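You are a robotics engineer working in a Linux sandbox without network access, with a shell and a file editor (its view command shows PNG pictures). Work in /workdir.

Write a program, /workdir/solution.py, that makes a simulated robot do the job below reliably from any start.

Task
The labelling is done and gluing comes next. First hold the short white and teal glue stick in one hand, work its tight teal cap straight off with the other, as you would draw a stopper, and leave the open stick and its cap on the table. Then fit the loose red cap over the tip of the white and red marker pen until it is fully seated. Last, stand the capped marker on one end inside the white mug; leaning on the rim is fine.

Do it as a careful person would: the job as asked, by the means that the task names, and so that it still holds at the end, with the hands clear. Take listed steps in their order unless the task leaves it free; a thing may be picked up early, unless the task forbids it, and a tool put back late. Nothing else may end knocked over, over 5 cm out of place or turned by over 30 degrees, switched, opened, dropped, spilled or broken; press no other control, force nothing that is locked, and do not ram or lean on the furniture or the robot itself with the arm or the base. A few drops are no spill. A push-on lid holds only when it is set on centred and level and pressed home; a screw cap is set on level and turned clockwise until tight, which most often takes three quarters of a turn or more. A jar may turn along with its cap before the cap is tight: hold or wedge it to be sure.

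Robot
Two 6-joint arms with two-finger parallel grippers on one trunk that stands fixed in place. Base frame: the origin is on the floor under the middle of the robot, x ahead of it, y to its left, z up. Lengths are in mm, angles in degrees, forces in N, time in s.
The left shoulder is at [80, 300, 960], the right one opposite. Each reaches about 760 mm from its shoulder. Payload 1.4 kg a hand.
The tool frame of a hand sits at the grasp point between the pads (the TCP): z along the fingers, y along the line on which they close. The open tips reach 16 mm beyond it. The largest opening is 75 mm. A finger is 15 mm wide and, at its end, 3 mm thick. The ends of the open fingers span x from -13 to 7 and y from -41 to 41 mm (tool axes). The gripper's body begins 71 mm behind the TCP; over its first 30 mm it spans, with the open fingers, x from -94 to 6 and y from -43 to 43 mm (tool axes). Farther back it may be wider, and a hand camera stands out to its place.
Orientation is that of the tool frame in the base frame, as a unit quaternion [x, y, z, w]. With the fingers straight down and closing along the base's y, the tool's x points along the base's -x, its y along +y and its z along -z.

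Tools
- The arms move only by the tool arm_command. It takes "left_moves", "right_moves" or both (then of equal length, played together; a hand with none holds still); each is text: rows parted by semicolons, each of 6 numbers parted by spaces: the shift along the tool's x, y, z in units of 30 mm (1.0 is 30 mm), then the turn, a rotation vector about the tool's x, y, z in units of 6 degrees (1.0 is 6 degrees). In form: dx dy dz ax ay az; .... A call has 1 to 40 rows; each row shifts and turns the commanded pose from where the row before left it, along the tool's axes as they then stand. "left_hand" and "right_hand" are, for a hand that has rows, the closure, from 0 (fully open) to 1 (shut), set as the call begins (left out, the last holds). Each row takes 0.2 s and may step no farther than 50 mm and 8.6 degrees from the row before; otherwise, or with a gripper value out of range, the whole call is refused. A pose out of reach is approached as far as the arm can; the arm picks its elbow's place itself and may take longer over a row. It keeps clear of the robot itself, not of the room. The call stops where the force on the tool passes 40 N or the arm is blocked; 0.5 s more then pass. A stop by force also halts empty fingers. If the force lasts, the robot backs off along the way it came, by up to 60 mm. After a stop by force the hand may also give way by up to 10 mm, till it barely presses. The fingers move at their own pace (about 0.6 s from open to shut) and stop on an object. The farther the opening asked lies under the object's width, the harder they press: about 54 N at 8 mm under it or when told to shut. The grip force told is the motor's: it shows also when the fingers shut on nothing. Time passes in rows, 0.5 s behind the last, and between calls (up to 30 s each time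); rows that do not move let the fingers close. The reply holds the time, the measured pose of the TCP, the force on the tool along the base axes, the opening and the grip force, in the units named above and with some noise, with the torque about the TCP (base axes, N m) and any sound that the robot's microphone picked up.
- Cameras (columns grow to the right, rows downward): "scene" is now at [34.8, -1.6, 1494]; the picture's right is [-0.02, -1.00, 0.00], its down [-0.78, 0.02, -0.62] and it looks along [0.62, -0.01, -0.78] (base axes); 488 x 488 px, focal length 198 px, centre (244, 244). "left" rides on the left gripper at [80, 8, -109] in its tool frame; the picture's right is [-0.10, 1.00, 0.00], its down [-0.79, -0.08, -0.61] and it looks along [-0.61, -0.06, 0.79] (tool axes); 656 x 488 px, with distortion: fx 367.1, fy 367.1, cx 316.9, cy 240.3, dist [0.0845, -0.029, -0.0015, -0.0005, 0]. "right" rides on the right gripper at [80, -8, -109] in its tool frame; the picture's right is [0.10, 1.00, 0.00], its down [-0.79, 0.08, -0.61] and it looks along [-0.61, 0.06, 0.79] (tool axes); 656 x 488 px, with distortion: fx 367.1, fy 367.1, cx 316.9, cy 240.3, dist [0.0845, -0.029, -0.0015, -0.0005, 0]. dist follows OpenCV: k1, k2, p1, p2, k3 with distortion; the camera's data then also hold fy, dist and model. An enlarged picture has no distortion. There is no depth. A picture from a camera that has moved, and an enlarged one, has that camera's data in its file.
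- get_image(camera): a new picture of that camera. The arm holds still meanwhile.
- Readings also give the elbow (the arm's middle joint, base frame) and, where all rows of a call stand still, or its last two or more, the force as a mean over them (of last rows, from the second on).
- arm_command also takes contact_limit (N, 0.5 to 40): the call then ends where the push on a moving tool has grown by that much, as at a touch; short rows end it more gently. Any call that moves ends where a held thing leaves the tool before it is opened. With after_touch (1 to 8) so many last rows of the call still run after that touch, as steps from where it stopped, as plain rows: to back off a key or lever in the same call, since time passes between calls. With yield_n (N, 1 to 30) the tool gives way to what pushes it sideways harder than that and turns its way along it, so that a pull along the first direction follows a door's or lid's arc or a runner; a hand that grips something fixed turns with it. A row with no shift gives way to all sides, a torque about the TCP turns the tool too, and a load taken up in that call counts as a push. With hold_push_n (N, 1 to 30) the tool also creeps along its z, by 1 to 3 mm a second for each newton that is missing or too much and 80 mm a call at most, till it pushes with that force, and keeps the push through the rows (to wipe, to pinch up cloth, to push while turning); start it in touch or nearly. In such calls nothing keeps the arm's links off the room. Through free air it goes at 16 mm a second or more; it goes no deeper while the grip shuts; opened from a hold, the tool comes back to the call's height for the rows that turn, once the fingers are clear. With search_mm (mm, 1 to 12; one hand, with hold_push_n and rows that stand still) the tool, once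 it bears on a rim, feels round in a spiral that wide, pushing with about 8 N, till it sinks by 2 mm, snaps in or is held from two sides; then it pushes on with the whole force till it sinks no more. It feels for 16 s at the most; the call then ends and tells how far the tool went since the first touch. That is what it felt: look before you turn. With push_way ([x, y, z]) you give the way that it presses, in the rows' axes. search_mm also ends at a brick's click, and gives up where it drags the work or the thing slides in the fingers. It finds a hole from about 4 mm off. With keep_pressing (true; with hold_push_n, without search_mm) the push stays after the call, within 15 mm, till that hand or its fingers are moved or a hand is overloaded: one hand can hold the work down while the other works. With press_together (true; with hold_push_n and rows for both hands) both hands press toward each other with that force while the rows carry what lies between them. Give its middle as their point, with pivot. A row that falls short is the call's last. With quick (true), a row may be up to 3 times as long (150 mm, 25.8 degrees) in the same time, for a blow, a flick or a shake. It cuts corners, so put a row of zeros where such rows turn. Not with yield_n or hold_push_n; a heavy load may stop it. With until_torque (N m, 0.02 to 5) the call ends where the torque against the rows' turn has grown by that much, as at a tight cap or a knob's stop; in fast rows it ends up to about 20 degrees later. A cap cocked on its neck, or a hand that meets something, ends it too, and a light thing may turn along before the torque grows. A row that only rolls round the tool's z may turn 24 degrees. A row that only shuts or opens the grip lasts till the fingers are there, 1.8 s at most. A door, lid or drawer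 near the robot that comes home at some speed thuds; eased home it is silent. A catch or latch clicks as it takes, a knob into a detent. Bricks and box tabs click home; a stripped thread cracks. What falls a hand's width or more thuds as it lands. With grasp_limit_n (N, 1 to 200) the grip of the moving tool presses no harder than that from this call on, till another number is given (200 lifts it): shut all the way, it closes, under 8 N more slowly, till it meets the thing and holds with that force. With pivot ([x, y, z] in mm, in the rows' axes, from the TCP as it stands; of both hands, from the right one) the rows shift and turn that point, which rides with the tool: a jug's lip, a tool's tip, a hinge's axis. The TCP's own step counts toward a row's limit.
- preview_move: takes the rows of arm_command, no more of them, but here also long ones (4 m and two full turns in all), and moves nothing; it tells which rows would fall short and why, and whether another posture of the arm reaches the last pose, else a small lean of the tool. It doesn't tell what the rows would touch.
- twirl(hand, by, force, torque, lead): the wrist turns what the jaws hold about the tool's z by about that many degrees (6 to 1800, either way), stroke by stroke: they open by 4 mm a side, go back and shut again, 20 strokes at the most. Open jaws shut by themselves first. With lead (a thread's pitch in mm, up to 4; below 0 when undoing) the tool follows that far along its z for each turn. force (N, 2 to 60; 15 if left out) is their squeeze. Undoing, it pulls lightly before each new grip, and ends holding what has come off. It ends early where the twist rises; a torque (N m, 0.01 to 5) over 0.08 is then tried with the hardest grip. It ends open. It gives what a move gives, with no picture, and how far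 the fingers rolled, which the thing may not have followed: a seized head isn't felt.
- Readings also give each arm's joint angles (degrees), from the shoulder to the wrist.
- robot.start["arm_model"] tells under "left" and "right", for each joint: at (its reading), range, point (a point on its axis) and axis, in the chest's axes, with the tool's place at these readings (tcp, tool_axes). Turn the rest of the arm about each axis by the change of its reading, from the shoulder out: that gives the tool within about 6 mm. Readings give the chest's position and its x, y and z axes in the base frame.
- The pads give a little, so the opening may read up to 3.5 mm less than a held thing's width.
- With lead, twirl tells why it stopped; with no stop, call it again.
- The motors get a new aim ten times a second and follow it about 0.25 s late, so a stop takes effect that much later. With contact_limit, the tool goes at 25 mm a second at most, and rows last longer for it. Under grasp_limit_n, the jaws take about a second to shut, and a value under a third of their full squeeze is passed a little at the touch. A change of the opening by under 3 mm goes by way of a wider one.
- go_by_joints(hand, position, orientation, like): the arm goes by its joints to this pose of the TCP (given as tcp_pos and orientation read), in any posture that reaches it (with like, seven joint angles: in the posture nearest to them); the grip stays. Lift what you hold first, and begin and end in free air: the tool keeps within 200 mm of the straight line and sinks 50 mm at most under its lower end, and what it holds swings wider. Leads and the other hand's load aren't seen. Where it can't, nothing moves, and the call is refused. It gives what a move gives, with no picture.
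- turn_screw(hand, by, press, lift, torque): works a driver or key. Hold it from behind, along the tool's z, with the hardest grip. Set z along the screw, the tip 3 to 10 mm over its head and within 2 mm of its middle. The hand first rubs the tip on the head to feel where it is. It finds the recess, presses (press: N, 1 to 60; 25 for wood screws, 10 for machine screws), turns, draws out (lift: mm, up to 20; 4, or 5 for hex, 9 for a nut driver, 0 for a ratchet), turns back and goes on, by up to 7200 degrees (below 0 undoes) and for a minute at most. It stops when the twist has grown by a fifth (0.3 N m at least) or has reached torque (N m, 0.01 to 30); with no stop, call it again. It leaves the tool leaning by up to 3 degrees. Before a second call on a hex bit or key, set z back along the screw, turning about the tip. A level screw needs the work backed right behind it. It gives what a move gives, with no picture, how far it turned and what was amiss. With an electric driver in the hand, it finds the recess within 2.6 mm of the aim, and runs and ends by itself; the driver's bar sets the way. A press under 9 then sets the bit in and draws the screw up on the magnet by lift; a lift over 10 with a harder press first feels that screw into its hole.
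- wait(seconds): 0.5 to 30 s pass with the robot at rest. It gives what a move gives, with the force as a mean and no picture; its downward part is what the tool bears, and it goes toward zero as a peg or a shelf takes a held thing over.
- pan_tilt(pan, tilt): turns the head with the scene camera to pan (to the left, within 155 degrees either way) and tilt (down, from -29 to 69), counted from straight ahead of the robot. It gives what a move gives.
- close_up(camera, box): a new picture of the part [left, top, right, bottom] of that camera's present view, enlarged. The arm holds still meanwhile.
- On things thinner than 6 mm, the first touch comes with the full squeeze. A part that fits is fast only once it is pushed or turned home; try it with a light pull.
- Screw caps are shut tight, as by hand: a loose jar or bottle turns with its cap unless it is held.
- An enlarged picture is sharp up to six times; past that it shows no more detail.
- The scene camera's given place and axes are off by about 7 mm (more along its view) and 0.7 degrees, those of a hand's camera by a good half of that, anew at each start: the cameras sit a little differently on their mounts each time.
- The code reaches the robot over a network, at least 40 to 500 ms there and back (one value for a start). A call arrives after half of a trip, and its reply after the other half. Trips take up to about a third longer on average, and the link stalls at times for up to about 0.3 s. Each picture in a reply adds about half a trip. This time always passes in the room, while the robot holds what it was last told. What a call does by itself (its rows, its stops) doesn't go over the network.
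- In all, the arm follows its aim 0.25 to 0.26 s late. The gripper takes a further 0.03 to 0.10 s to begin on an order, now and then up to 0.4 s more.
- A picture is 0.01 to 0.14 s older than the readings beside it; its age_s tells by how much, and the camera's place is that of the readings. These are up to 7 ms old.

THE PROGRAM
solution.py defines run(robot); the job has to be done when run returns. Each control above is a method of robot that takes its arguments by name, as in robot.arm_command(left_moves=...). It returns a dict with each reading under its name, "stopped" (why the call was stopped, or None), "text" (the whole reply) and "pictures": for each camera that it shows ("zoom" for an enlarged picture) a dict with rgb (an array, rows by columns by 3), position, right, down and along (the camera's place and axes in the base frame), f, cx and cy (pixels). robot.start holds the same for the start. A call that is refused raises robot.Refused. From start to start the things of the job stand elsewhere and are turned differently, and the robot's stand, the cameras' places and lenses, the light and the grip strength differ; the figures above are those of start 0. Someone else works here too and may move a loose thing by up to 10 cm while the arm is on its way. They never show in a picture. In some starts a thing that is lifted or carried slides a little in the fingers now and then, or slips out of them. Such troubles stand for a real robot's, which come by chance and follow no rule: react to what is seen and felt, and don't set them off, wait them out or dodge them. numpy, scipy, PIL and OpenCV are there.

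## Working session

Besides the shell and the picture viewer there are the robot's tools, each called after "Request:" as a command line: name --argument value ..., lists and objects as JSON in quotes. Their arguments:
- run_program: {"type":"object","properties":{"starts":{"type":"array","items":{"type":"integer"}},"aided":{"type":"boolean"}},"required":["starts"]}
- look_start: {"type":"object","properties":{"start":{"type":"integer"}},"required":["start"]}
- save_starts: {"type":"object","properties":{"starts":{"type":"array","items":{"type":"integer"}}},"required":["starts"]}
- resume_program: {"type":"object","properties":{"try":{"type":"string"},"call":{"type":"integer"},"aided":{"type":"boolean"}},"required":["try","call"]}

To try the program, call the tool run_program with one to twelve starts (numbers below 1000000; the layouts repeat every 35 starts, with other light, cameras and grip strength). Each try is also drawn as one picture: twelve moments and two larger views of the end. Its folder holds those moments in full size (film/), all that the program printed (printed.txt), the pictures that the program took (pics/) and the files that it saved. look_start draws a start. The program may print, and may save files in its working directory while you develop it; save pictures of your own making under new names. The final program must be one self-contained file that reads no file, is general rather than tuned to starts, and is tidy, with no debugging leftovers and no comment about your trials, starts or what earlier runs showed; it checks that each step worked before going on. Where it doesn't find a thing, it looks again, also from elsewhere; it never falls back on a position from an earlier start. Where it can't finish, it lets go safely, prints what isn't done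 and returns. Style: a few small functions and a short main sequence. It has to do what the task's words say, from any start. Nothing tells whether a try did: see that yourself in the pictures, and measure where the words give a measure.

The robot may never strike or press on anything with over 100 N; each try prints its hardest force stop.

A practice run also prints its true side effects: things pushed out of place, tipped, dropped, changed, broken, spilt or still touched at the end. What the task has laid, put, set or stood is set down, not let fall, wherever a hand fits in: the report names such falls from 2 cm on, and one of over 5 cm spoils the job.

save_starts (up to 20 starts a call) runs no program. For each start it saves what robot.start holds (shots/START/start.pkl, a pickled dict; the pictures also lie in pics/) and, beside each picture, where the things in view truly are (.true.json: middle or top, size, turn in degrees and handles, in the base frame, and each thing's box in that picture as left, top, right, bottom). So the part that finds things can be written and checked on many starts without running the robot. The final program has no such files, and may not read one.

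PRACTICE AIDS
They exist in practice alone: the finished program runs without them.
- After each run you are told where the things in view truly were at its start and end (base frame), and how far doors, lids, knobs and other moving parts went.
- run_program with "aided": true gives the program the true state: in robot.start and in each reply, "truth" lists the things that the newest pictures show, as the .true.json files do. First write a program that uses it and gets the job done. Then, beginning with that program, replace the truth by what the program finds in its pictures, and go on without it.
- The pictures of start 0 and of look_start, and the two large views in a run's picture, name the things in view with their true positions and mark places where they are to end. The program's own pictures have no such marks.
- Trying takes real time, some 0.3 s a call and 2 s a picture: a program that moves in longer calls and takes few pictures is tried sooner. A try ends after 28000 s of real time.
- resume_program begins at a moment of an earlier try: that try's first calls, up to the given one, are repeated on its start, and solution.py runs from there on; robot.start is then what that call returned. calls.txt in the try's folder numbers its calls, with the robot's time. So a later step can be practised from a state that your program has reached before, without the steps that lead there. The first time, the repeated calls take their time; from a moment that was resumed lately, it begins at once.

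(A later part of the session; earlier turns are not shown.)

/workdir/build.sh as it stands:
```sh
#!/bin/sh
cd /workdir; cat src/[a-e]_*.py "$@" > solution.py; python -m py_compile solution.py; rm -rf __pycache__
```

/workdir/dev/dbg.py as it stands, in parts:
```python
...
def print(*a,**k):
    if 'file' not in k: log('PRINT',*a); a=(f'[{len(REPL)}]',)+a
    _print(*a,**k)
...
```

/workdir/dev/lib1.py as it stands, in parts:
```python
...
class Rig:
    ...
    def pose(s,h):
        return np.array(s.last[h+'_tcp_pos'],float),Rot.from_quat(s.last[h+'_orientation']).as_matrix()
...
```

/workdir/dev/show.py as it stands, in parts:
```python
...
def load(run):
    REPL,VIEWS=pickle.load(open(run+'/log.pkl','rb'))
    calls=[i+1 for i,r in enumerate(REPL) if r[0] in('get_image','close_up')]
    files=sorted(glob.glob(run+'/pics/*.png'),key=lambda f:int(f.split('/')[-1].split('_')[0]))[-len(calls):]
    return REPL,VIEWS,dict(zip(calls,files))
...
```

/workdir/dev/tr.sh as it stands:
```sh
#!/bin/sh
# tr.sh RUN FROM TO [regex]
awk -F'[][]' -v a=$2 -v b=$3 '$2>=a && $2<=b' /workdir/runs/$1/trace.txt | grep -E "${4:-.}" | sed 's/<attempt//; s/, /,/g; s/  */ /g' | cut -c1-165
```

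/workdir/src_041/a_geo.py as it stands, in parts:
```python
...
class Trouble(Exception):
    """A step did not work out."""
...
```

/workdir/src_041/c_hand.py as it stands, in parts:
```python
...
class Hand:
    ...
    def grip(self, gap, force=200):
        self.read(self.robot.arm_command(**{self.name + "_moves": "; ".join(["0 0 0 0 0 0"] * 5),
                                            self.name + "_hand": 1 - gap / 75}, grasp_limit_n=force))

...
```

```bash
cd /workdir && n=$(grep -m1 'slipped out' runs/021_start0/trace.txt | sed 's/^\[\([0-9]*\)\].*/\1/'); dev/tr.sh 021_start0 $((n-6)) $((n+14)) | cut -c1-260; cat runs/021_start0/printed.txt | head -20
```

```text
[327] mv l travel<park<survey at [483.7,30.3,886.9] lead [0.0,-2.6,8.1] [-0.4,-0.3,-0.1] F [-0.7,0.1,-3.0] gap 15.6 marg 14
[327] mv r travel<park<survey at [485.5,-118.0,901.5] lead [3.7,-1.3,9.4] [0.2,-1.0,-0.1] F [-0.4,1.6,-1.4] gap 44.9 marg 21
[328] mv l travel<park<survey at [441.0,389.6,921.8] lead [-1.0,0.4,-1.8] [0.1,0.6,0.0] F [-5.5,-5.4,-0.9] gap 15.6 marg 39
[328] mv r travel<park<survey at [438.4,-388.1,916.6] lead [1.6,-1.9,3.4] [-0.8,-0.7,-0.4] F [4.8,-1.8,-0.5] gap 44.9 marg 39
[329] MUG_RIM [674. 0.2 845. ]
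[329] TRUE marker pen cap [447.0,298.0,908.0] yaw -165.0 tilt 94 [896.0,920.0] @ 329
[329] TRUE mug [667.0,-6.0,797.0] yaw -126.0 tilt 0 [750.0,845.0] @ 329
[331] fit capped marker share 0.89 OK end [443.63 414.41 916.63] axis [0.044,-0.995,-0.089]
[331] LOAD left capped marker [-24.58 -0.09 -4.8 ] [ 0.86 -0. 0.51] gap 15.6 held mid [446.74 344.56 910.36]
[332] mv l stand_in_mug<works at [441.8,389.7,984.8] lead [-1.8,0.3,8.4] [0.7,-0.4,0.1] F [0.8,0.5,-1.6] gap 15.6 marg 23
[333] EXTRA {'stopped': 'stopped in row 13 (left hand): the held thing left the tool; the commanded pose is now the measured one','heard': 'thud,thud','stopped in ro
[333] mv l stand_in_mug<works at [549.8,194.7,999.8] lead [101.6,-183.3,8.4] [32.9,-34.0,-33.9] F [3.0,-0.6,0.9] gap 0.0 marg 35
[333] PRINT Trouble: the capped marker slipped out of the left hand
[335] mv l recover<works at [549.8,195.2,999.6] lead [0.0,-0.3,0.1] [0.0,0.0,0.0] F [3.8,-0.9,0.2] gap 0.0 marg 61
[335] mv r recover<works at [437.8,-386.9,914.9] lead [0.5,-0.6,0.8] [-0.3,-0.0,0.0] F [-0.6,1.6,0.4] gap 44.9 marg 38
[335] PRINT Trouble: the capped marker slipped out of the left hand
[336] mv l travel<park<survey at [437.9,389.5,923.7] lead [2.1,0.5,-3.7] [-0.5,-0.0,-0.1] F [-3.1,-3.4,-0.4] gap 0.0 marg 39
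[336] mv r travel<park<survey at [437.3,-387.0,914.6] lead [2.7,-3.0,5.4] [-1.0,-1.1,-0.5] F [-0.5,-0.5,-0.5] gap 44.9 marg 39
[336] PRINT Trouble: the capped marker slipped out of the left hand
[338] mv l recover<works at [436.9,389.3,923.9] lead [1.1,0.2,-0.2] [0.1,-0.2,0.1] F [2.9,1.2,-0.4] gap 0.0 marg 38
[338] mv r recover<works at [435.2,-385.8,913.9] lead [2.2,-1.2,0.8] [-0.3,-0.6,-0.3] F [-3.0,2.2,0.7] gap 44.9 marg 38
[338] PRINT Trouble: the capped marker slipped out of the left hand
[339] mv l travel<park<survey at [437.0,389.3,924.0] lead [3.0,0.7,-4.0] [-0.2,-0.1,-0.1] F [-2.2,-1.4,0.3] gap 0.0 marg 39
[339] mv r travel<park<survey at [437.0,-387.7,913.5] lead [3.0,-2.3,6.5] [-1.2,-1.1,-0.6] F [1.2,-0.5,-0.8] gap 44.9 marg 39
[339] PRINT Trouble: the capped marker slipped out of the left hand
[341] mv l recover<works at [435.2,389.9,924.1] lead [1.8,-0.5,-0.1] [0.1,-0.3,-0.1] F [0.4,0.3,-0.8] gap 0.0 marg 38
[341] mv r recover<works at [434.4,-385.9,911.8] lead [2.6,-1.9,1.7] [-0.6,-0.7,-0.5] F [-2.9,3.6,0.5] gap 44.9 marg 38
[341] PRINT Trouble: the capped marker slipped out of the left hand
[342] mv l travel<park<survey at [436.2,390.2,923.7] lead [3.8,-0.2,-3.7] [-0.2,-0.2,-0.1] F [-0.3,-1.7,0.7] gap 0.0 marg 39
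[342] mv r travel<park<survey at [436.9,-387.0,912.1] lead [3.1,-3.0,7.9] [-1.3,-1.2,-0.8] F [2.8,-2.8,-0.5] gap 44.9 marg 39
[342] PRINT Trouble: the capped marker slipped out of the left hand
[344] mv l recover<works at [435.7,390.2,923.9] lead [0.5,0.0,-0.2] [0.0,0.0,0.0] F [1.9,1.9,0.1] gap 0.0 marg 38
[344] mv r recover<works at [435.1,-385.8,911.1] lead [1.8,-1.2,1.0] [-0.3,-0.3,-0.1] F [-2.8,2.4,0.8] gap 44.9 marg 38
[344] PRINT Trouble: the capped marker slipped out of the left hand
[345] mv l travel<park<survey at [436.0,390.0,923.7] lead [4.0,0.0,-3.7] [-0.2,-0.2,-0.1] F [-1.0,-1.4,0.7] gap 0.0 marg 39
[345] mv r travel<park<survey at [435.4,-386.2,911.7] lead [4.6,-3.8,8.3] [-1.7,-1.6,-0.6] F [0.9,-1.4,-1.3] gap 44.9 marg 39
[345] PRINT Trouble: the capped marker slipped out of the left hand
[347] mv l recover<works at [435.1,390.7,923.7] lead [0.9,-0.7,0.0] [0.0,-0.0,0.0] F [1.4,0.1,-0.6] gap 0.0 marg 38
[347] mv r recover<works at [433.3,-384.8,911.1] lead [2.2,-1.4,0.7] [-0.3,-0.4,-0.3] F [-2.6,1.9,-0.5] gap 44.9 marg 38
[347] PRINT Trouble: the capped marker slipped out of the left hand
[158] Trouble: the marker is not where it was
[246] Trouble: the marker's tip is not in sight
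[259] Trouble: the marker's tip is not in sight
[272] Trouble: the marker's tip is not in sight
[333] Trouble: the capped marker slipped out of the left hand
[335] Trouble: the capped marker slipped out of the left hand
[336] Trouble: the capped marker slipped out of the left hand
[338] Trouble: the capped marker slipped out of the left hand
[339] Trouble: the capped marker slipped out of the left hand
[341] Trouble: the capped marker slipped out of the left hand
[342] Trouble: the capped marker slipped out of the left hand
[344] Trouble: the capped marker slipped out of the left hand
[345] Trouble: the capped marker slipped out of the left hand
[347] Trouble: the capped marker slipped out of the left hand
[348] Trouble: the capped marker slipped out of the left hand
[350] Trouble: the capped marker slipped out of the left hand
[351] Trouble: the capped marker slipped out of the left hand
[353] Trouble: the capped marker slipped out of the left hand
[354] Trouble: the capped marker slipped out of the left hand
[356] Trouble: the capped marker slipped out of the left hand
```

```bash
cd /workdir && cat > dev/fault.py <<'E'

# fault injection for practising the recovery
CASES={716:('drop','glue stick'),697:('drop','open glue stick'),694:('drop','glue cap'),645:('drop','red cap'),685:('drop','marker'),
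       621:('drop','capped marker'),676:('fail','aim_at_mug'),724:('fail','press_cap_on'),748:None}
CASE=[None]; _play2=play
def play(paths):
    for hand,path in paths.items():
        if CASE[0] and CASE[0][0]=='drop' and hand.load and hand.load.shape.name==CASE[0][1] and len(path)>5 and norm((path[-1].p-hand.aim.p)[:2])>(15 if CASE[0][1]=='glue stick' else 120):
            CASE[0]=None
            _play2({h:p[:len(p)//2] for h,p in paths.items()}); hand.grip(hand.gap+6); hand.grip(0); print('dropped at',hand.pose.p)
            return _play2({hand:[hand.aim]})
    return _play2(paths)
def _failing(name):
    f=globals()[name]; n=[0]
    def g(*a):
        if CASE[0]==('fail',name) and n[0]<3: n[0]+=1; raise Trouble('made up')
        return f(*a)
    globals()[name]=g
_failing('aim_at_mug'); _failing('press_cap_on')
_run3=run
def run(robot):
    x=[t['centre'][0] for t in robot.start['truth'] if t['name']=='mug'][0]
    CASE[0]=CASES[min(CASES,key=lambda k:abs(k-x))]; print(CASE[0]); _run3(robot)
E
./build.sh dev/dbg.py dev/fault.py && python -c "import solution" && echo ok
```

```text
ok
```

Request:
run_program --starts '[147,148,149,150,151,152,154,155,157]' --aided true

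```text
start 147: the program ran to its end; ended at 381 s after 309 calls; force stops 0; side effects: none; picture: runs/042_start147/film.png
truly, at the start (base frame, mm): glue stick middle [530.0, -91.0, 760.0], turned 0.0 degrees; marker pen middle [531.0, 53.0, 758.0], turned 0.0 degrees; mug middle [748.0, -15.0, 797.0], turned -103.0 degrees; glue stick cap middle [530.0, -124.0, 760.0], turned 0.0 degrees; rechargeable cell middle [679.0, 360.0, 760.0], turned -90.0 degrees; rechargeable cell middle [713.0, 360.0, 760.0], turned 90.0 degrees; marker pen cap middle [610.0, 40.0, 771.0], turned -90.0 degrees; obstacle block middle [710.0, -152.0, 795.0], turned 0.0 degrees; cell tray middle [730.0, 360.0, 755.0], turned -90.0 degrees; rechargeable cell middle [747.0, 360.0, 760.0], turned -90.0 degrees; left robot wheel middle [671.0, -544.0, 779.0], turned to -0.0 degrees (shut 0.0, open 360.0); rechargeable cell middle [781.0, 360.0, 760.0], turned 90.0 degrees; wheeled robot middle [690.0, -597.0, 814.0], turned -140.0 degrees
truly, at the end (base frame, mm): glue stick middle [432.0, 41.0, 761.0], turned -1.0 degrees; marker pen middle [738.0, 8.0, 824.0], turned -102.0 degrees; mug middle [745.0, -17.0, 797.0], turned -106.0 degrees; rechargeable cell middle [679.0, 360.0, 760.0], turned -90.0 degrees; left robot wheel middle [671.0, -544.0, 779.0], turned to -0.0 degrees (shut 0.0, open 360.0); rechargeable cell middle [713.0, 360.0, 760.0], turned 90.0 degrees; glue stick cap middle [529.0, -110.0, 760.0], turned -4.0 degrees; cell tray middle [730.0, 360.0, 755.0], turned -90.0 degrees; wheeled robot middle [690.0, -597.0, 814.0], turned -140.0 degrees; rechargeable cell middle [747.0, 360.0, 760.0], turned -90.0 degrees; robot power switch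 middle [706.0, -607.0, 846.0], slid to 7.0 (shut 0.0, open 7.0); obstacle block middle [710.0, -152.0, 795.0], turned 0.0 degrees; rechargeable cell middle [781.0, 360.0, 760.0], turned 90.0 degrees; scale middle [755.0, 565.0, 759.0], turned -90.0 degrees
truly, parts that move: left robot wheel turns from 0 (shut) to 360 (open) degrees: -0 at the start, -0 to -0 on the way, -0 at the end; scale tare button slides from 0 (shut) to 2 (open) mm: -0 at the start, -0 to -0 on the way, -0 at the end; robot power switch slides from 0 (shut) to 7 (open) mm: 7 at the start, 7 to 7 on the way, 7 at the end
[0] None
[309] Done.

start 148: the program ran to its end; ended at 410 s after 285 calls; force stops 0; side effects: none; picture: runs/042_start148/film.png
truly, at the start (base frame, mm): glue stick middle [480.0, -141.0, 760.0], turned 0.0 degrees; marker pen middle [481.0, 3.0, 758.0], turned 0.0 degrees; mug middle [716.0, 48.0, 797.0], turned -175.0 degrees; glue stick cap middle [480.0, -174.0, 760.0], turned 0.0 degrees; rechargeable cell middle [629.0, 310.0, 760.0], turned -90.0 degrees; rechargeable cell middle [663.0, 310.0, 760.0], turned 90.0 degrees; obstacle block middle [660.0, -202.0, 795.0], turned 0.0 degrees; cell tray middle [680.0, 310.0, 755.0], turned -90.0 degrees; rechargeable cell middle [697.0, 310.0, 760.0], turned -90.0 degrees; marker pen cap middle [560.0, -10.0, 771.0], turned -90.0 degrees; rechargeable cell middle [731.0, 310.0, 760.0], turned 90.0 degrees; left robot wheel middle [621.0, -594.0, 779.0], turned to -0.0 degrees (shut 0.0, open 360.0); scale middle [705.0, 515.0, 759.0], turned -90.0 degrees; wheeled robot middle [640.0, -647.0, 814.0], turned -140.0 degrees; blue usb stick middle [799.0, -186.0, 754.0], turned -174.0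 degrees
truly, at the end (base frame, mm): glue stick middle [397.0, 63.0, 760.0], turned 177.0 degrees; marker pen middle [717.0, 51.0, 825.0], turned -107.0 degrees; mug middle [714.0, 47.0, 797.0], turned 178.0 degrees; rechargeable cell middle [629.0, 310.0, 760.0], turned -90.0 degrees; rechargeable cell middle [663.0, 310.0, 760.0], turned 90.0 degrees; glue stick cap middle [467.0, -143.0, 761.0], turned 178.0 degrees; left robot wheel middle [621.0, -594.0, 779.0], turned to -0.0 degrees (shut 0.0, open 360.0); cell tray middle [680.0, 310.0, 755.0], turned -90.0 degrees; rechargeable cell middle [697.0, 310.0, 760.0], turned -90.0 degrees; obstacle block middle [660.0, -202.0, 795.0], turned 0.0 degrees; scale middle [705.0, 515.0, 759.0], turned -90.0 degrees; wheeled robot middle [640.0, -647.0, 814.0], turned -140.0 degrees; rechargeable cell middle [731.0, 310.0, 760.0], turned 90.0 degrees; blue usb stick middle [799.0, -186.0, 754.0], turned -174.0 degrees
truly, parts that move: left robot wheel turns from 0 (shut) to 360 (open) degrees: -0 at the start, -0 to -0 on the way, -0 at the end; scale tare button slides from 0 (shut) to 2 (open) mm: -0 at the start, -0 to -0 on the way, -0 at the end; test button slides from 0 (shut) to 2 (open) mm: -0 at the start, -0 to -0 on the way, -0 at the end; cell tester bay spring contact slides from 0 (shut) to 4 (open) mm: -0 at the start, -0 to -0 on the way, -0 at the end
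[0] ('drop', 'glue stick')
[41] dropped at [ 464.7 -189.4  895.1]
[42] Trouble: the glue stick slipped out of the right hand
[285] Done.

start 149: the program ran to its end; ended at 547 s after 386 calls; force stops 0; side effects: glue stick was dropped, not set down; picture: runs/042_start149/film.png
truly, at the start (base frame, mm): glue stick middle [480.0, 9.0, 760.0], turned 0.0 degrees; marker pen middle [481.0, 153.0, 758.0], turned 0.0 degrees; mug middle [697.0, 148.0, 797.0], turned 89.0 degrees; marker pen cap middle [560.0, 140.0, 771.0], turned -90.0 degrees; glue stick cap middle [480.0, -24.0, 760.0], turned 0.0 degrees; wheeled robot middle [640.0, -497.0, 814.0], turned -140.0 degrees; robot power switch middle [656.0, -507.0, 846.0], slid to 7.0 (shut 0.0, open 7.0); cell tray middle [680.0, 460.0, 755.0], turned -90.0 degrees; obstacle block middle [660.0, -52.0, 795.0], turned 0.0 degrees
truly, at the end (base frame, mm): glue stick middle [422.0, 122.0, 761.0], turned -180.0 degrees; marker pen middle [679.0, 135.0, 827.0], turned -160.0 degrees; mug middle [696.0, 148.0, 797.0], turned 90.0 degrees; left robot wheel middle [621.0, -444.0, 779.0], turned to -0.0 degrees (shut 0.0, open 360.0); wheeled robot middle [640.0, -497.0, 814.0], turned -140.0 degrees; rechargeable cell middle [629.0, 460.0, 760.0], turned -90.0 degrees; rechargeable cell middle [663.0, 460.0, 760.0], turned 90.0 degrees; cell tray middle [680.0, 460.0, 755.0], turned -90.0 degrees; rechargeable cell middle [697.0, 460.0, 760.0], turned -90.0 degrees; rechargeable cell middle [731.0, 460.0, 760.0], turned 90.0 degrees; glue stick cap middle [482.0, -36.0, 760.0], turned 0.0 degrees; marker pen cap middle [700.0, 131.0, 779.0], turned -124.0 degrees; scale middle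 [705.0, 665.0, 759.0], turned -90.0 degrees; obstacle block middle [660.0, -52.0, 795.0], turned 0.0 degrees
truly, parts that move: robot power switch slides from 0 (shut) to 7 (open) mm: 7 at the start, 7 to 7 on the way, 7 at the end; left robot wheel turns from 0 (shut) to 360 (open) degrees: -0 at the start, -0 to -0 on the way, -0 at the end; cell tester bay spring contact slides from 0 (shut) to 4 (open) mm: -0 at the start, -0 to -0 on the way, -0 at the end; test button slides from 0 (shut) to 2 (open) mm: -0 at the start, -0 to -0 on the way, -0 at the end; scale tare button slides from 0 (shut) to 2 (open) mm: -0 at the start, -0 to -0 on the way, -0 at the end; right charger bay spring contact slides from 0 (shut) to 4 (open) mm: -0 at the start, -0 to -0 on the way, -0 at the end
[0] ('drop', 'open glue stick')
[75] dropped at [456.5 135.4 911.1]
[76] Trouble: the open glue stick slipped out of the left hand
[386] Done.

start 150: the program ran to its end; ended at 267 s after 187 calls; force stops 0; side effects: none; picture: runs/042_start150/film.png
truly, at the start (base frame, mm): glue stick middle [480.0, -91.0, 760.0], turned 0.0 degrees; marker pen middle [481.0, 53.0, 758.0], turned 0.0 degrees; mug middle [694.0, 144.0, 797.0], turned 164.0 degrees; glue stick cap middle [480.0, -124.0, 760.0], turned 0.0 degrees; rechargeable cell middle [629.0, 360.0, 760.0], turned -90.0 degrees; rechargeable cell middle [663.0, 360.0, 760.0], turned 90.0 degrees; obstacle block middle [660.0, -152.0, 795.0], turned 0.0 degrees; cell tray middle [680.0, 360.0, 755.0], turned -90.0 degrees; marker pen cap middle [560.0, 40.0, 771.0], turned -90.0 degrees; rechargeable cell middle [697.0, 360.0, 760.0], turned -90.0 degrees; left robot wheel middle [621.0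, -544.0, 779.0], turned to -0.0 degrees (shut 0.0, open 360.0); rechargeable cell middle [731.0, 360.0, 760.0], turned 90.0 degrees; wheeled robot middle [640.0, -597.0, 814.0], turned -140.0 degrees; scale middle [705.0, 565.0, 759.0], turned -90.0 degrees
truly, at the end (base frame, mm): glue stick middle [424.0, 38.0, 761.0], turned 0.0 degrees; marker pen middle [481.0, 53.0, 758.0], turned 0.0 degrees; mug middle [694.0, 144.0, 797.0], turned 164.0 degrees; glue stick cap middle [447.0, -372.0, 761.0], turned -25.0 degrees; rechargeable cell middle [629.0, 360.0, 760.0], turned -90.0 degrees; rechargeable cell middle [663.0, 360.0, 760.0], turned 90.0 degrees; cell tray middle [680.0, 360.0, 755.0], turned -90.0 degrees; rechargeable cell middle [697.0, 360.0, 760.0], turned -90.0 degrees; rechargeable cell middle [731.0, 360.0, 760.0], turned 90.0 degrees; wire offcut middle [721.0, 450.0, 751.0], turned -70.0 degrees; left robot wheel middle [621.0, -544.0, 779.0], turned to -0.0 degrees (shut 0.0, open 360.0); wheeled robot middle [640.0, -597.0, 814.0], turned -140.0 degrees; scale middle [705.0, 565.0, 759.0], turned -90.0 degrees; wire offcut middle [781.0, 456.0, 751.0], turned -20.0 degrees; obstacle block middle [660.0, -152.0, 795.0], turned 0.0 degrees; marker pen cap middle [560.0, 40.0, 771.0], turned -90.0 degrees
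truly, parts that move: left robot wheel turns from 0 (shut) to 360 (open) degrees: -0 at the start, -0 to -0 on the way, -0 at the end; scale tare button slides from 0 (shut) to 2 (open) mm: -0 at the start, -0 to -0 on the way, -0 at the end; test button slides from 0 (shut) to 2 (open) mm: -0 at the start, -0 to -0 on the way, -0 at the end
[0] ('drop', 'glue cap')
[76] dropped at [ 460.2 -294.4  907. ]
[77] Trouble: the glue cap slipped out of the right hand
[111] Trouble: a hand did not get to where it was sent
[125] Trouble: a hand did not get to where it was sent
[139] Trouble: a hand did not get to where it was sent
[153] Trouble: a hand did not get to where it was sent
[167] Trouble: a hand did not get to where it was sent
[181] Trouble: a hand did not get to where it was sent
[187] Not done: leave the glue stick and its cap on the table; cap the marker; stand the marker in the mug

start 151: the program ran to its end; ended at 366 s after 270 calls; force stops 0; side effects: none; picture: runs/042_start151/film.png
truly, at the start (base frame, mm): glue stick middle [380.0, -91.0, 760.0], turned 0.0 degrees; marker pen middle [381.0, 53.0, 758.0], turned 0.0 degrees; mug middle [645.0, -6.0, 797.0], turned -70.0 degrees; rechargeable cell middle [529.0, 360.0, 760.0], turned -90.0 degrees; rechargeable cell middle [563.0, 360.0, 760.0], turned 90.0 degrees; glue stick cap middle [380.0, -124.0, 760.0], turned 0.0 degrees; cell tray middle [580.0, 360.0, 755.0], turned -90.0 degrees; obstacle block middle [560.0, -152.0, 795.0], turned 0.0 degrees; rechargeable cell middle [597.0, 360.0, 760.0], turned -90.0 degrees; scale tare button middle [519.0, 510.0, 769.0], slid to -0.0 (shut 0.0, open 2.0); rechargeable cell middle [631.0, 360.0, 760.0], turned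 90.0 degrees; left robot wheel middle [521.0, -544.0, 779.0], turned to -0.0 degrees (shut 0.0, open 360.0); marker pen cap middle [460.0, 40.0, 771.0], turned -90.0 degrees; wheeled robot middle [540.0, -597.0, 814.0], turned -140.0 degrees; scale middle [605.0, 565.0, 759.0], turned -90.0 degrees; blue usb stick middle [699.0, -136.0, 754.0], turned -174.0 degrees
truly, at the end (base frame, mm): glue stick middle [296.0, 91.0, 760.0], turned -5.0 degrees; marker pen middle [621.0, 8.0, 827.0], turned -105.0 degrees; mug middle [645.0, -6.0, 797.0], turned -70.0 degrees; rechargeable cell middle [529.0, 360.0, 760.0], turned -90.0 degrees; rechargeable cell middle [563.0, 360.0, 760.0], turned 90.0 degrees; cell tray middle [580.0, 360.0, 755.0], turned -90.0 degrees; left robot wheel middle [521.0, -544.0, 779.0], turned to -0.0 degrees (shut 0.0, open 360.0); rechargeable cell middle [597.0, 360.0, 760.0], turned -90.0 degrees; wheeled robot middle [540.0, -597.0, 814.0], turned -140.0 degrees; rechargeable cell middle [631.0, 360.0, 760.0], turned 90.0 degrees; scale middle [605.0, 565.0, 759.0], turned -90.0 degrees; obstacle block middle [560.0, -152.0, 795.0], turned 0.0 degrees; glue stick cap middle [385.0, -98.0, 760.0], turned 0.0 degrees; cell tester middle [768.0, 345.0, 764.0], turned -84.0 degrees; blue usb stick middle [699.0, -136.0, 754.0], turned -174.0 degrees; cross screwdriver middle [815.0, 475.0, 765.0], turned -10.0 degrees
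truly, parts that move: scale tare button slides from 0 (shut) to 2 (open) mm: -0 at the start, -0 to -0 on the way, -0 at the end; left robot wheel turns from 0 (shut) to 360 (open) degrees: -0 at the start, -0 to -0 on the way, -0 at the end; cell tester bay spring contact slides from 0 (shut) to 4 (open) mm: -0 at the start, -0 to -0 on the way, -0 at the end; test button slides from 0 (shut) to 2 (open) mm: -0 at the start, -0 to -0 on the way, -0 at the end; trackpad slides from 0 (shut) to 1 (open) mm: -0 at the start, -0 to -0 on the way, -0 at the end; right charger bay spring contact slides from 0 (shut) to 4 (open) mm: -0 at the start, -0 to -0 on the way, -0 at the end; left charger bay spring contact slides from 0 (shut) to 4 (open) mm: -0 at the start, -0 to -0 on the way, -0 at the end
[0] ('drop', 'red cap')
[134] dropped at [454.8 -68.  930.1]
[135] Trouble: the red cap slipped out of the right hand
[270] Done.

start 152: the program ran to its end; ended at 581 s after 366 calls; force stops 0; side effects: none; picture: runs/042_start152/film.png
truly, at the start (base frame, mm): glue stick middle [380.0, -141.0, 760.0], turned 0.0 degrees; marker pen middle [381.0, 3.0, 758.0], turned 0.0 degrees; mug middle [685.0, -42.0, 797.0], turned 84.0 degrees; glue stick cap middle [380.0, -174.0, 760.0], turned 0.0 degrees; rechargeable cell middle [529.0, 310.0, 760.0], turned -90.0 degrees; marker pen cap middle [460.0, -10.0, 771.0], turned -90.0 degrees; scale tare button middle [519.0, 460.0, 769.0], slid to -0.0 (shut 0.0, open 2.0); rechargeable cell middle [563.0, 310.0, 760.0], turned 90.0 degrees; cell tray middle [580.0, 310.0, 755.0], turned -90.0 degrees; rechargeable cell middle [597.0, 310.0, 760.0], turned -90.0 degrees; obstacle block middle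 [560.0, -202.0, 795.0], turned 0.0 degrees; rechargeable cell middle [631.0, 310.0, 760.0], turned 90.0 degrees; wire offcut middle [621.0, 400.0, 751.0], turned -70.0 degrees
truly, at the end (base frame, mm): glue stick middle [328.0, 77.0, 760.0], turned 2.0 degrees; marker pen middle [668.0, -54.0, 825.0], turned -156.0 degrees; mug middle [684.0, -43.0, 797.0], turned 82.0 degrees; rechargeable cell middle [529.0, 310.0, 760.0], turned -90.0 degrees; rechargeable cell middle [563.0, 310.0, 760.0], turned 90.0 degrees; cell tray middle [580.0, 310.0, 755.0], turned -90.0 degrees; rechargeable cell middle [597.0, 310.0, 760.0], turned -90.0 degrees; obstacle block middle [560.0, -202.0, 795.0], turned 0.0 degrees; scale middle [605.0, 515.0, 759.0], turned -90.0 degrees; rechargeable cell middle [631.0, 310.0, 760.0], turned 90.0 degrees; wheeled robot middle [540.0, -647.0, 814.0], turned -140.0 degrees; glue stick cap middle [381.0, -135.0, 761.0], turned 1.0 degrees; blue usb stick middle [699.0, -186.0, 754.0], turned -174.0 degrees; cell tester middle [768.0, 295.0, 764.0], turned -84.0 degrees; cross screwdriver middle [815.0, 425.0, 765.0], turned -10.0 degrees; red usb stick middle [759.0, -181.0, 754.0], turned -174.0 degrees
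truly, parts that move: scale tare button slides from 0 (shut) to 2 (open) mm: -0 at the start, -0 to -0 on the way, -0 at the end; left robot wheel turns from 0 (shut) to 360 (open) degrees: -0 at the start, -0 to -0 on the way, -0 at the end; robot power switch slides from 0 (shut) to 7 (open) mm: 7 at the start, 7 to 7 on the way, 7 at the end; cell tester bay spring contact slides from 0 (shut) to 4 (open) mm: -0 at the start, -0 to -0 on the way, -0 at the end; test button slides from 0 (shut) to 2 (open) mm: -0 at the start, -0 to -0 on the way, -0 at the end; right robot wheel turns from 0 (shut) to 360 (open) degrees: -0 at the start, -0 to -0 on the way, -0 at the end; right charger bay spring contact slides from 0 (shut) to 4 (open) mm: -0 at the start, -0 to -0 on the way, -0 at the end
[0] ('drop', 'marker')
[149] Trouble: the marker is not where it was
[185] dropped at [421.3  55.8 909.8]
[186] Trouble: the marker slipped out of the left hand
[366] Done.

start 154: the program ran to its end; ended at 479 s after 313 calls; force stops 0; side effects: none; picture: runs/042_start154/film.png
truly, at the start (base frame, mm): glue stick middle [430.0, 9.0, 760.0], turned 0.0 degrees; marker pen middle [431.0, 153.0, 758.0], turned 0.0 degrees; mug middle [621.0, 103.0, 797.0], turned 113.0 degrees; left robot wheel middle [571.0, -444.0, 779.0], turned to -0.0 degrees (shut 0.0, open 360.0); wheeled robot middle [590.0, -497.0, 814.0], turned -140.0 degrees; glue stick cap middle [430.0, -24.0, 760.0], turned 0.0 degrees; robot power switch middle [606.0, -507.0, 846.0], slid to 7.0 (shut 0.0, open 7.0); obstacle block middle [610.0, -52.0, 795.0], turned 0.0 degrees; marker pen cap middle [510.0, 140.0, 771.0], turned -90.0 degrees
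truly, at the end (base frame, mm): glue stick middle [349.0, 87.0, 760.0], turned 1.0 degrees; marker pen middle [647.0, 70.0, 830.0], turned -36.0 degrees; mug middle [621.0, 103.0, 797.0], turned 113.0 degrees; left robot wheel middle [571.0, -444.0, 779.0], turned to -0.0 degrees (shut 0.0, open 360.0); wheeled robot middle [590.0, -497.0, 814.0], turned -140.0 degrees; rechargeable cell middle [613.0, 460.0, 760.0], turned 90.0 degrees; cell tray middle [630.0, 460.0, 755.0], turned -90.0 degrees; rechargeable cell middle [647.0, 460.0, 760.0], turned -90.0 degrees; rechargeable cell middle [681.0, 460.0, 760.0], turned 90.0 degrees; glue stick cap middle [424.0, -54.0, 761.0], turned 1.0 degrees; marker pen cap middle [644.0, 81.0, 779.0], turned -119.0 degrees; scale middle [655.0, 665.0, 759.0], turned -90.0 degrees; obstacle block middle [610.0, -52.0, 795.0], turned 0.0 degrees; cell tester middle [818.0, 445.0, 764.0], turned -84.0 degrees
truly, parts that move: left robot wheel turns from 0 (shut) to 360 (open) degrees: -0 at the start, -0 to -0 on the way, -0 at the end; robot power switch slides from 0 (shut) to 7 (open) mm: 7 at the start, 7 to 7 on the way, 7 at the end; scale tare button slides from 0 (shut) to 2 (open) mm: -0 at the start, -0 to -0 on the way, -0 at the end; trackpad slides from 0 (shut) to 1 (open) mm: -0 at the start, -0 to -0 on the way, -0 at the end; cell tester bay spring contact slides from 0 (shut) to 4 (open) mm: -0 at the start, -0 to -0 on the way, -0 at the end; test button slides from 0 (shut) to 2 (open) mm: -0 at the start, -0 to -0 on the way, -0 at the end
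[0] ('drop', 'capped marker')
[241] dropped at [453.7 152.7 904.2]
[242] Trouble: the capped marker slipped out of the left hand
[313] Done.

start 155: the program ran to its end; ended at 454 s after 318 calls; force stops 0; side effects: none; picture: runs/042_start155/film.png
truly, at the start (base frame, mm): glue stick middle [430.0, -41.0, 760.0], turned 0.0 degrees; marker pen middle [431.0, 103.0, 758.0], turned 0.0 degrees; mug middle [676.0, 182.0, 797.0], turned 41.0 degrees; glue stick cap middle [430.0, -74.0, 760.0], turned 0.0 degrees; left robot wheel middle [571.0, -494.0, 779.0], turned to -0.0 degrees (shut 0.0, open 360.0); obstacle block middle [610.0, -102.0, 795.0], turned 0.0 degrees; wheeled robot middle [590.0, -547.0, 814.0], turned -140.0 degrees; marker pen cap middle [510.0, 90.0, 771.0], turned -90.0 degrees; blue usb stick middle [749.0, -86.0, 754.0], turned -174.0 degrees
truly, at the end (base frame, mm): glue stick middle [363.0, 82.0, 760.0], turned 1.0 degrees; marker pen middle [679.0, 170.0, 830.0], turned -95.0 degrees; mug middle [676.0, 182.0, 797.0], turned 41.0 degrees; rechargeable cell middle [579.0, 410.0, 760.0], turned -90.0 degrees; left robot wheel middle [571.0, -494.0, 779.0], turned to -0.0 degrees (shut 0.0, open 360.0); rechargeable cell middle [613.0, 410.0, 760.0], turned 90.0 degrees; wheeled robot middle [590.0, -547.0, 814.0], turned -140.0 degrees; cell tray middle [630.0, 410.0, 755.0], turned -90.0 degrees; rechargeable cell middle [647.0, 410.0, 760.0], turned -90.0 degrees; rechargeable cell middle [681.0, 410.0, 760.0], turned 90.0 degrees; scale middle [655.0, 615.0, 759.0], turned -90.0 degrees; obstacle block middle [610.0, -102.0, 795.0], turned 0.0 degrees; marker pen cap middle [679.0, 170.0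, 778.0], turned 169.0 degrees; glue stick cap middle [448.0, -62.0, 760.0], turned -1.0 degrees; test button middle [801.0, 381.0, 768.0], slid to -0.0 (shut 0.0, open 2.0); cell tester middle [818.0, 395.0, 764.0], turned -84.0 degrees
truly, parts that move: left robot wheel turns from 0 (shut) to 360 (open) degrees: -0 at the start, -0 to -0 on the way, -0 at the end; scale tare button slides from 0 (shut) to 2 (open) mm: -0 at the start, -0 to -0 on the way, -0 at the end; test button slides from 0 (shut) to 2 (open) mm: -0 at the start, -0 to -0 on the way, -0 at the end; cell tester bay spring contact slides from 0 (shut) to 4 (open) mm: -0 at the start, -0 to -0 on the way, -0 at the end; right charger bay spring contact slides from 0 (shut) to 4 (open) mm: -0 at the start, -0 to -0 on the way, -0 at the end; left charger bay spring contact slides from 0 (shut) to 4 (open) mm: -0 at the start, -0 to -0 on the way, -0 at the end
[0] ('fail', 'aim_at_mug')
[211] Trouble: made up
[219] Trouble: made up
[227] Trouble: made up
[318] Done.

start 157: the program ran to its end; ended at 553 s after 412 calls; force stops 0; side effects: none; picture: runs/042_start157/film.png
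truly, at the start (base frame, mm): glue stick middle [430.0, -41.0, 760.0], turned 0.0 degrees; marker pen middle [431.0, 103.0, 758.0], turned 0.0 degrees; mug middle [724.0, 164.0, 797.0], turned -91.0 degrees; glue stick cap middle [430.0, -74.0, 760.0], turned 0.0 degrees; marker pen cap middle [510.0, 90.0, 771.0], turned -90.0 degrees; left robot wheel middle [571.0, -494.0, 779.0], turned to -0.0 degrees (shut 0.0, open 360.0); cell tray middle [630.0, 410.0, 755.0], turned -90.0 degrees; obstacle block middle [610.0, -102.0, 795.0], turned 0.0 degrees; wheeled robot middle [590.0, -547.0, 814.0], turned -140.0 degrees; rechargeable cell middle [681.0, 410.0, 760.0], turned 90.0 degrees; scale tare button middle [569.0, 560.0, 769.0], slid to -0.0 (shut 0.0, open 2.0); scale middle [655.0, 615.0, 759.0], turned -90.0 degrees; blue usb stick middle [749.0, -86.0, 754.0], turned -174.0 degrees
truly, at the end (base frame, mm): glue stick middle [357.0, 80.0, 760.0], turned 2.0 degrees; marker pen middle [707.0, 183.0, 826.0], turned -79.0 degrees; mug middle [723.0, 164.0, 797.0], turned -91.0 degrees; rechargeable cell middle [579.0, 410.0, 760.0], turned -90.0 degrees; left robot wheel middle [571.0, -494.0, 779.0], turned to -0.0 degrees (shut 0.0, open 360.0); rechargeable cell middle [613.0, 410.0, 760.0], turned 90.0 degrees; wheeled robot middle [590.0, -547.0, 814.0], turned -140.0 degrees; cell tray middle [630.0, 410.0, 755.0], turned -90.0 degrees; rechargeable cell middle [647.0, 410.0, 760.0], turned -90.0 degrees; rechargeable cell middle [681.0, 410.0, 760.0], turned 90.0 degrees; scale middle [655.0, 615.0, 759.0], turned -90.0 degrees; obstacle block middle [610.0, -102.0, 795.0], turned 0.0 degrees; glue stick cap middle [422.0, -62.0, 761.0],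 turned 3.0 degrees; marker pen cap middle [729.0, 181.0, 779.0], turned -167.0 degrees; test button middle [801.0, 381.0, 768.0], slid to -0.0 (shut 0.0, open 2.0); cell tester middle [818.0, 395.0, 764.0], turned -84.0 degrees
truly, parts that move: left robot wheel turns from 0 (shut) to 360 (open) degrees: -0 at the start, -0 to -0 on the way, -0 at the end; scale tare button slides from 0 (shut) to 2 (open) mm: -0 at the start, -0 to -0 on the way, -0 at the end; test button slides from 0 (shut) to 2 (open) mm: -0 at the start, -0 to -0 on the way, -0 at the end; cell tester bay spring contact slides from 0 (shut) to 4 (open) mm: -0 at the start, -0 to -0 on the way, -0 at the end; right charger bay spring contact slides from 0 (shut) to 4 (open) mm: -0 at the start, -0 to -0 on the way, -0 at the end; left charger bay spring contact slides from 0 (shut) to 4 (open) mm: -0 at the start, -0 to -0 on the way, -0 at the end
[0] ('fail', 'press_cap_on')
[174] Trouble: made up
[192] Trouble: made up
[210] Trouble: made up
[412] Done.
```

```bash
cd /workdir && dev/tr.sh 042_start149 95 200 'mv l|fit|LOAD|PRINT|EXTRA' | cut -c1-185 | head -70
```

```text
[100] mv l play<travel<park at [439.0,390.6,921.2] lead [1.0,-0.6,-1.2] [-0.9,-0.1,-0.5] F [-2.5,-2.2,0.8] gap 45.1 marg 33
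[101] mv l play<travel<park at [439.1,390.7,921.2] lead [0.9,-0.7,-1.2] [-0.9,-0.1,-0.5] F [-2.3,-2.0,-0.4] gap 45.1 marg 33
[102] fit open glue stick share 0.88 OK end [330.66 65.04 757.36] axis [0.868,0.497,-0.009]
[103] fit open glue stick share 0.86 OK end [328.15 64.16 762.75] axis [0.874,0.484,-0.041]
[104] mv l play<travel<take at [401.7,236.5,898.4] lead [-1.5,-0.5,-3.4] [0.2,0.6,-0.4] F [2.1,0.0,1.9] gap 45.1 marg 19
[105] mv l play<travel<take at [361.8,83.4,891.9] lead [-1.4,-1.4,3.1] [-0.6,-0.2,-0.4] F [6.1,-4.5,-0.1] gap 45.1 marg 8
[106] mv l play<travel<take at [362.6,82.2,847.2] lead [-2.2,-0.2,-3.9] [0.2,0.6,-0.3] F [0.9,-0.2,2.2] gap 45.1 marg 8
[108] fit open glue stick share 0.78 OK end [327.28 70.63 763.73] axis [0.871,0.485,-0.081]
[109] mv l play<nudge<settle at [358.5,87.4,803.9] lead [-1.0,1.0,-5.0] [0.3,0.7,-0.4] F [-0.7,-0.6,2.0] gap 45.1 marg 6
[110] mv l play<nudge<settle at [357.6,90.5,800.0] lead [1.0,-0.9,-2.3] [-0.3,0.2,0.1] F [-2.5,1.1,0.7] gap 45.1 marg 6
[111] mv l play<nudge<settle at [358.3,89.9,800.1] lead [2.4,-2.1,0.3] [-0.6,-0.1,0.3] F [-3.1,1.5,0.2] gap 45.1 marg 7
[113] fit open glue stick share 0.73 OK end [326.84 71.2 763.07] axis [0.871,0.487,-0.059]
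[114] mv l play<nudge<settle at [363.1,85.9,780.6] lead [-1.7,1.2,-4.4] [0.7,0.2,0.2] F [-1.1,-0.5,1.3] gap 45.1 marg 7
[115] mv l play<nudge<settle at [359.0,89.8,774.9] lead [-1.6,0.6,-3.4] [0.6,-0.2,-0.0] F [-0.7,2.0,1.9] gap 45.1 marg 8
[117] fit open glue stick share 0.46 OK end [324.95 69.56 763.21] axis [0.876,0.481,-0.048]
[118] mv l play<nudge<settle at [358.5,86.9,769.7] lead [-2.8,1.1,-4.7] [0.8,0.0,-0.2] F [-0.4,2.0,1.7] gap 45.1 marg 8
[119] mv l play<nudge<settle at [357.7,86.8,768.6] lead [-3.2,1.6,-4.8] [0.8,0.3,-0.4] F [1.8,0.1,2.5] gap 45.1 marg 8
[123] fit open glue stick share 0.62 OK end [325.9 67.93 762.98] axis [0.873,0.485,-0.048]
[123] LOAD left open glue stick [-37.35 -0.22 6.78] [ 1. -0. 0.01] gap 19.6 held mid [361.7 87.82 761.02]
[124] mv l play<take<shift_elsewhere at [352.1,92.9,817.2] lead [2.4,-4.5,6.6] [-0.9,-1.1,-0.3] F [-0.8,1.5,-1.8] gap 19.6 marg 8
[126] fit open glue stick share 0.64 OK end [319.56 75.56 813.33] axis [0.875,0.481,-0.045]
[126] LOAD left open glue stick [-36.43 -0.47 5.96] [ 1. 0. -0.01] gap 19.6 held mid [355.44 95.29 811.48]
[127] mv l play<travel<park at [354.1,91.1,895.5] lead [0.4,-2.7,6.9] [-0.9,-1.1,-0.0] F [0.1,0.2,-2.6] gap 19.6 marg 8
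[128] mv l play<travel<park at [396.4,237.4,911.3] lead [0.8,1.8,-0.1] [0.2,-0.0,0.4] F [-4.8,-0.2,-1.7] gap 19.6 marg 16
[129] mv l play<travel<park at [439.7,390.8,916.0] lead [0.3,-0.8,4.0] [-0.3,-1.2,0.6] F [3.9,0.7,-1.3] gap 19.6 marg 33
[132] fit open glue stick share 0.37 REJECT end [448.07 427.56 905.6 ] axis [-0.126,-0.975,0.185]
[132] LOAD left open glue stick [-36.43 -0.47 5.96] [ 1. 0. -0.01] gap 19.6 held mid [441.32 384.25 913.16]
[133] mv l play<travel<lay_down at [418.7,125.2,902.1] lead [0.9,-0.7,-1.4] [0.1,-0.1,0.1] F [-5.5,3.7,-1.4] gap 19.6 marg 8
[134] mv l play<travel<lay_down at [422.7,123.2,798.4] lead [-3.1,1.3,-4.8] [0.3,0.3,-0.1] F [-0.3,0.4,1.5] gap 19.6 marg 8
[136] fit open glue stick share 0.50 OK end [422.91 161.48 790.68] axis [0.006,-1.0,-0.029]
[136] LOAD left open glue stick [-38.18 -0.28 7.62] [ 1. -0. 0.03] gap 19.6 held mid [423.17 120.5 789.5 ]
[137] mv l play<lower<lay_down at [423.0,123.8,794.2] lead [-3.4,0.7,-4.6] [0.3,0.3,-0.1] F [1.0,-0.7,1.4] gap 19.6 marg 8
[138] mv l play<lower<lay_down at [422.5,123.9,789.3] lead [-2.9,0.6,-3.7] [0.3,0.2,-0.1] F [-0.7,0.6,1.8] gap 19.6 marg 8
[139] mv l play<lower<lay_down at [422.2,123.9,786.3] lead [-2.6,0.6,-4.7] [0.3,0.3,-0.1] F [0.5,0.2,2.4] gap 19.6 marg 8
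[140] mv l play<lower<lay_down at [422.5,123.7,781.8] lead [-2.9,0.8,-4.2] [0.3,0.2,-0.1] F [-0.3,-0.2,1.6] gap 19.6 marg 8
[141] mv l play<lower<lay_down at [422.4,124.4,778.1] lead [-2.8,0.1,-4.5] [0.3,0.2,-0.2] F [-1.6,-0.5,1.6] gap 19.6 marg 8
[142] mv l play<lower<lay_down at [422.2,124.6,774.5] lead [-2.6,-0.1,-4.9] [0.3,0.2,-0.2] F [-3.3,0.2,2.1] gap 19.6 marg 8
[143] mv l play<lower<lay_down at [422.3,123.8,770.5] lead [-2.7,0.7,-4.9] [0.3,0.2,-0.1] F [0.2,-0.2,1.9] gap 19.6 marg 8
[144] mv l play<lower<lay_down at [421.8,123.6,767.8] lead [-2.2,0.9,-6.2] [0.3,0.3,-0.1] F [-0.4,-0.4,3.0] gap 19.6 marg 8
[145] mv l play<lower<lay_down at [421.9,123.5,767.6] lead [-2.3,1.0,-10.0] [0.3,0.3,-0.1] F [-1.5,1.5,5.6] gap 19.6 marg 8
[146] mv l play<lower<lay_down at [422.1,123.7,767.4] lead [-2.5,0.8,-13.8] [0.3,0.3,-0.1] F [-3.1,1.2,6.7] gap 19.6 marg 8
[147] mv l play<lower<lay_down at [422.1,123.5,767.8] lead [-2.5,1.0,-6.2] [0.3,0.4,-0.1] F [-0.9,0.6,3.4] gap 19.6 marg 8
[150] mv l play<lay_down<shift_elsewhere at [415.9,125.8,813.8] lead [3.7,-1.3,7.8] [-0.4,-1.4,-0.1] F [-0.5,0.6,-2.6] gap 44.5 marg 8
[151] mv l play<travel<park at [417.9,125.9,888.1] lead [1.7,-1.4,6.9] [-0.3,-1.3,-0.1] F [-0.1,0.7,-2.7] gap 44.5 marg 8
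[152] mv l play<travel<park at [439.1,390.7,922.0] lead [0.9,-0.7,-2.0] [-0.9,-0.4,-0.4] F [-3.8,-3.7,0.7] gap 44.5 marg 33
[153] fit red cap share 0.90 OK end [587.25 160.91 794.89] axis [0.001,-0.001,-1.0]
[154] fit red cap share 0.87 OK end [586.99 160.45 795.33] axis [0.003,0.004,-1.0]
[155] mv l play<travel<take at [537.1,176.2,895.5] lead [1.4,-2.9,-0.5] [0.4,-0.3,-0.4] F [-7.1,0.9,-0.1] gap 44.5 marg 64
[156] mv l play<travel<take at [540.3,173.9,846.8] lead [-1.8,-0.6,-6.7] [0.6,0.5,-0.2] F [-0.6,0.3,2.1] gap 44.5 marg 59
[158] fit red cap share 0.83 OK end [591.12 171.75 796.94] axis [0.007,0.002,-1.0]
[159] mv l play<nudge<settle at [564.7,177.3,807.6] lead [2.0,-0.2,-2.3] [0.0,0.0,-0.2] F [-5.6,0.7,1.4] gap 44.5 marg 62
[160] mv l play<nudge<settle at [569.4,177.6,812.0] lead [1.1,-0.1,-2.3] [-0.1,0.1,-0.2] F [-3.3,1.2,1.3] gap 44.5 marg 61
[162] fit red cap share 0.61 OK end [591.57 174.02 793.26] axis [-0.004,0.003,-1.0]
[163] mv l play<nudge<settle at [584.5,175.8,787.2] lead [2.9,-0.6,-1.3] [-0.3,-0.4,-0.4] F [-5.7,0.1,1.9] gap 44.5 marg 54
[164] mv l play<nudge<settle at [587.2,175.4,788.5] lead [2.0,-0.6,-1.6] [-0.1,-0.4,-0.2] F [-4.8,0.2,1.2] gap 44.5 marg 54
[166] fit red cap share 0.69 OK end [592.4 173.28 793.07] axis [-0.011,-0.001,-1.0]
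[167] mv l play<nudge<settle at [592.1,174.2,782.3] lead [2.0,-1.7,-1.9] [0.1,-0.5,-0.2] F [-4.9,1.1,2.4] gap 44.5 marg 52
[169] fit red cap share 0.70 OK end [591.77 172.82 792.99] axis [0.003,-0.006,-1.0]
[171] LOAD left red cap [-7.36 0. -8.17] [0.67 0. 0.74] gap 16.0 held mid [595.02 173.65 773.5 ]
[172] mv l play<take<shift_elsewhere at [590.3,174.5,828.1] lead [3.8,-2.0,12.3] [-0.3,-1.5,-0.2] F [0.7,-0.1,-1.8] gap 16.0 marg 48
[172] LOAD left red cap [-7.36 0. -8.17] [0.67 0. 0.74] gap 16.0 held mid [590.15 174.53 818.1 ]
[173] mv l play<travel<park at [594.0,174.3,914.3] lead [0.1,-1.8,11.7] [-0.3,-1.3,-0.2] F [2.0,-0.4,-2.5] gap 16.0 marg 34
[174] mv l play<travel<park at [441.0,390.9,922.3] lead [-1.0,-0.9,-2.3] [-1.0,0.0,0.3] F [0.7,-1.0,2.1] gap 16.0 marg 33
[175] LOAD left red cap [-7.36 0. -8.17] [0.67 0. 0.74] gap 16.0 held mid [442.62 381.76 918.58]
[176] mv l play<travel<lay_down at [420.2,135.4,921.2] lead [-0.2,-0.4,-3.1] [0.2,0.1,-0.5] F [-1.1,1.5,0.0] gap 16.0 marg 7
[177] mv l play<travel<lay_down at [402.2,-119.1,934.1] lead [-2.2,-0.9,-8.1] [0.7,0.2,-0.5] F [-0.6,-0.3,2.2] gap 16.0 marg 37
[178] mv l play<travel<lay_down at [401.7,-120.2,815.9] lead [-1.7,0.2,-6.9] [0.3,0.0,-0.5] F [-1.7,0.6,0.9] gap 16.0 marg 54
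[178] LOAD left red cap [-7.36 0. -8.17] [0.67 0. 0.74] gap 16.0 held mid [ 401.72 -120.27 805.9 ]
[179] mv l play<lower<lay_down at [402.2,-120.5,811.5] lead [-2.2,0.5,-6.5] [0.3,0.0,-0.5] F [0.1,-0.9,1.3] gap 16.0 marg 54
[180] mv l play<lower<lay_down at [402.6,-121.0,807.8] lead [-2.6,1.0,-6.8] [0.4,0.2,-0.4] F [-0.5,-0.8,1.0] gap 16.0 marg 54
```

```bash
cd /workdir && dev/tr.sh 042_start150 98 113 'mv|fit|LOAD|PRINT|EXTRA' | cut -c1-330
```

```text
[98] mv l play<lower<lay_down at [423.7,55.0,765.7] lead [-3.8,2.6,-9.9] [0.6,1.1,0.1] F [-0.7,0.5,5.0] gap 19.8 marg 7
[99] mv l play<lower<lay_down at [424.8,52.3,765.5] lead [-4.9,5.3,-13.7] [1.7,1.4,0.2] F [-3.1,0.4,6.0] gap 19.8 marg 7
[100] mv l play<lower<lay_down at [424.9,52.4,766.0] lead [-5.0,5.2,-6.2] [1.7,1.4,0.2] F [0.8,0.5,1.8] gap 19.8 marg 7
[103] mv l play<lay_down<empty_hands at [417.0,57.1,813.6] lead [2.9,0.5,6.2] [0.2,-1.1,-0.2] F [-0.1,-0.2,-3.3] gap 44.8 marg 7
[104] mv l play<travel<park at [417.2,57.6,889.5] lead [2.7,0.0,5.5] [0.2,-1.1,-0.1] F [0.2,-0.3,-2.3] gap 44.8 marg 7
[104] mv r play<travel<park at [438.9,-390.1,917.2] lead [1.1,0.1,2.8] [0.1,-0.9,0.2] F [0.7,-0.4,0.4] gap 45.0 marg 33
[105] mv l play<travel<park at [439.9,389.1,921.1] lead [0.1,0.9,-1.1] [-0.7,-0.1,-0.3] F [-3.2,-2.7,-1.0] gap 44.8 marg 33
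[105] mv r play<travel<park at [438.9,-390.1,917.2] lead [1.1,0.1,2.8] [0.1,-0.9,0.2] F [1.9,-1.4,-0.5] gap 45.0 marg 33
[106] fit glue cap share 0.39 REJECT end [436.62 74.74 759.68] axis [0.001,1.0,-0.001]
[107] fit glue cap share 0.39 REJECT end [436.2 74.02 759.81] axis [-0.004,1.0,0.0]
[108] fit glue cap share 0.88 OK end [641.88 359.79 761.28] axis [-0.009,1.0,-0.006]
[109] fit glue cap share 0.34 REJECT end [642.92 359.14 759.48] axis [-0.081,0.996,0.042]
[110] mv l play<travel<take at [481.5,373.1,898.6] lead [0.3,0.5,-3.6] [0.4,0.4,-0.3] F [-6.4,-0.5,-1.7] gap 44.8 marg 5
[111] EXTRA {'left hand out of reach,approached as far as the arm can': 'row 4 (row 4: joint 4 at its end (1 is at the shoulder); short by 5.0 mm and 3.0 degrees)'}
[111] mv l play<travel<take at [501.9,372.9,896.9] lead [120.0,2.3,-1.9] [28.7,22.5,-100.2] F [-13.4,-2.5,-3.3] gap 44.8 marg 6
[111] PRINT Trouble: a hand did not get to where it was sent
[113] mv l play<recover<works at [502.1,372.9,896.6] lead [0.0,0.0,0.0] [0.0,0.0,0.0] F [-7.4,-0.4,-0.9] gap 44.8 marg -5
[113] mv r play<recover<works at [438.9,-389.7,917.7] lead [0.3,-0.5,0.0] [-0.1,-0.1,-0.0] F [-0.8,0.9,-0.2] gap 45.0 marg 32
```

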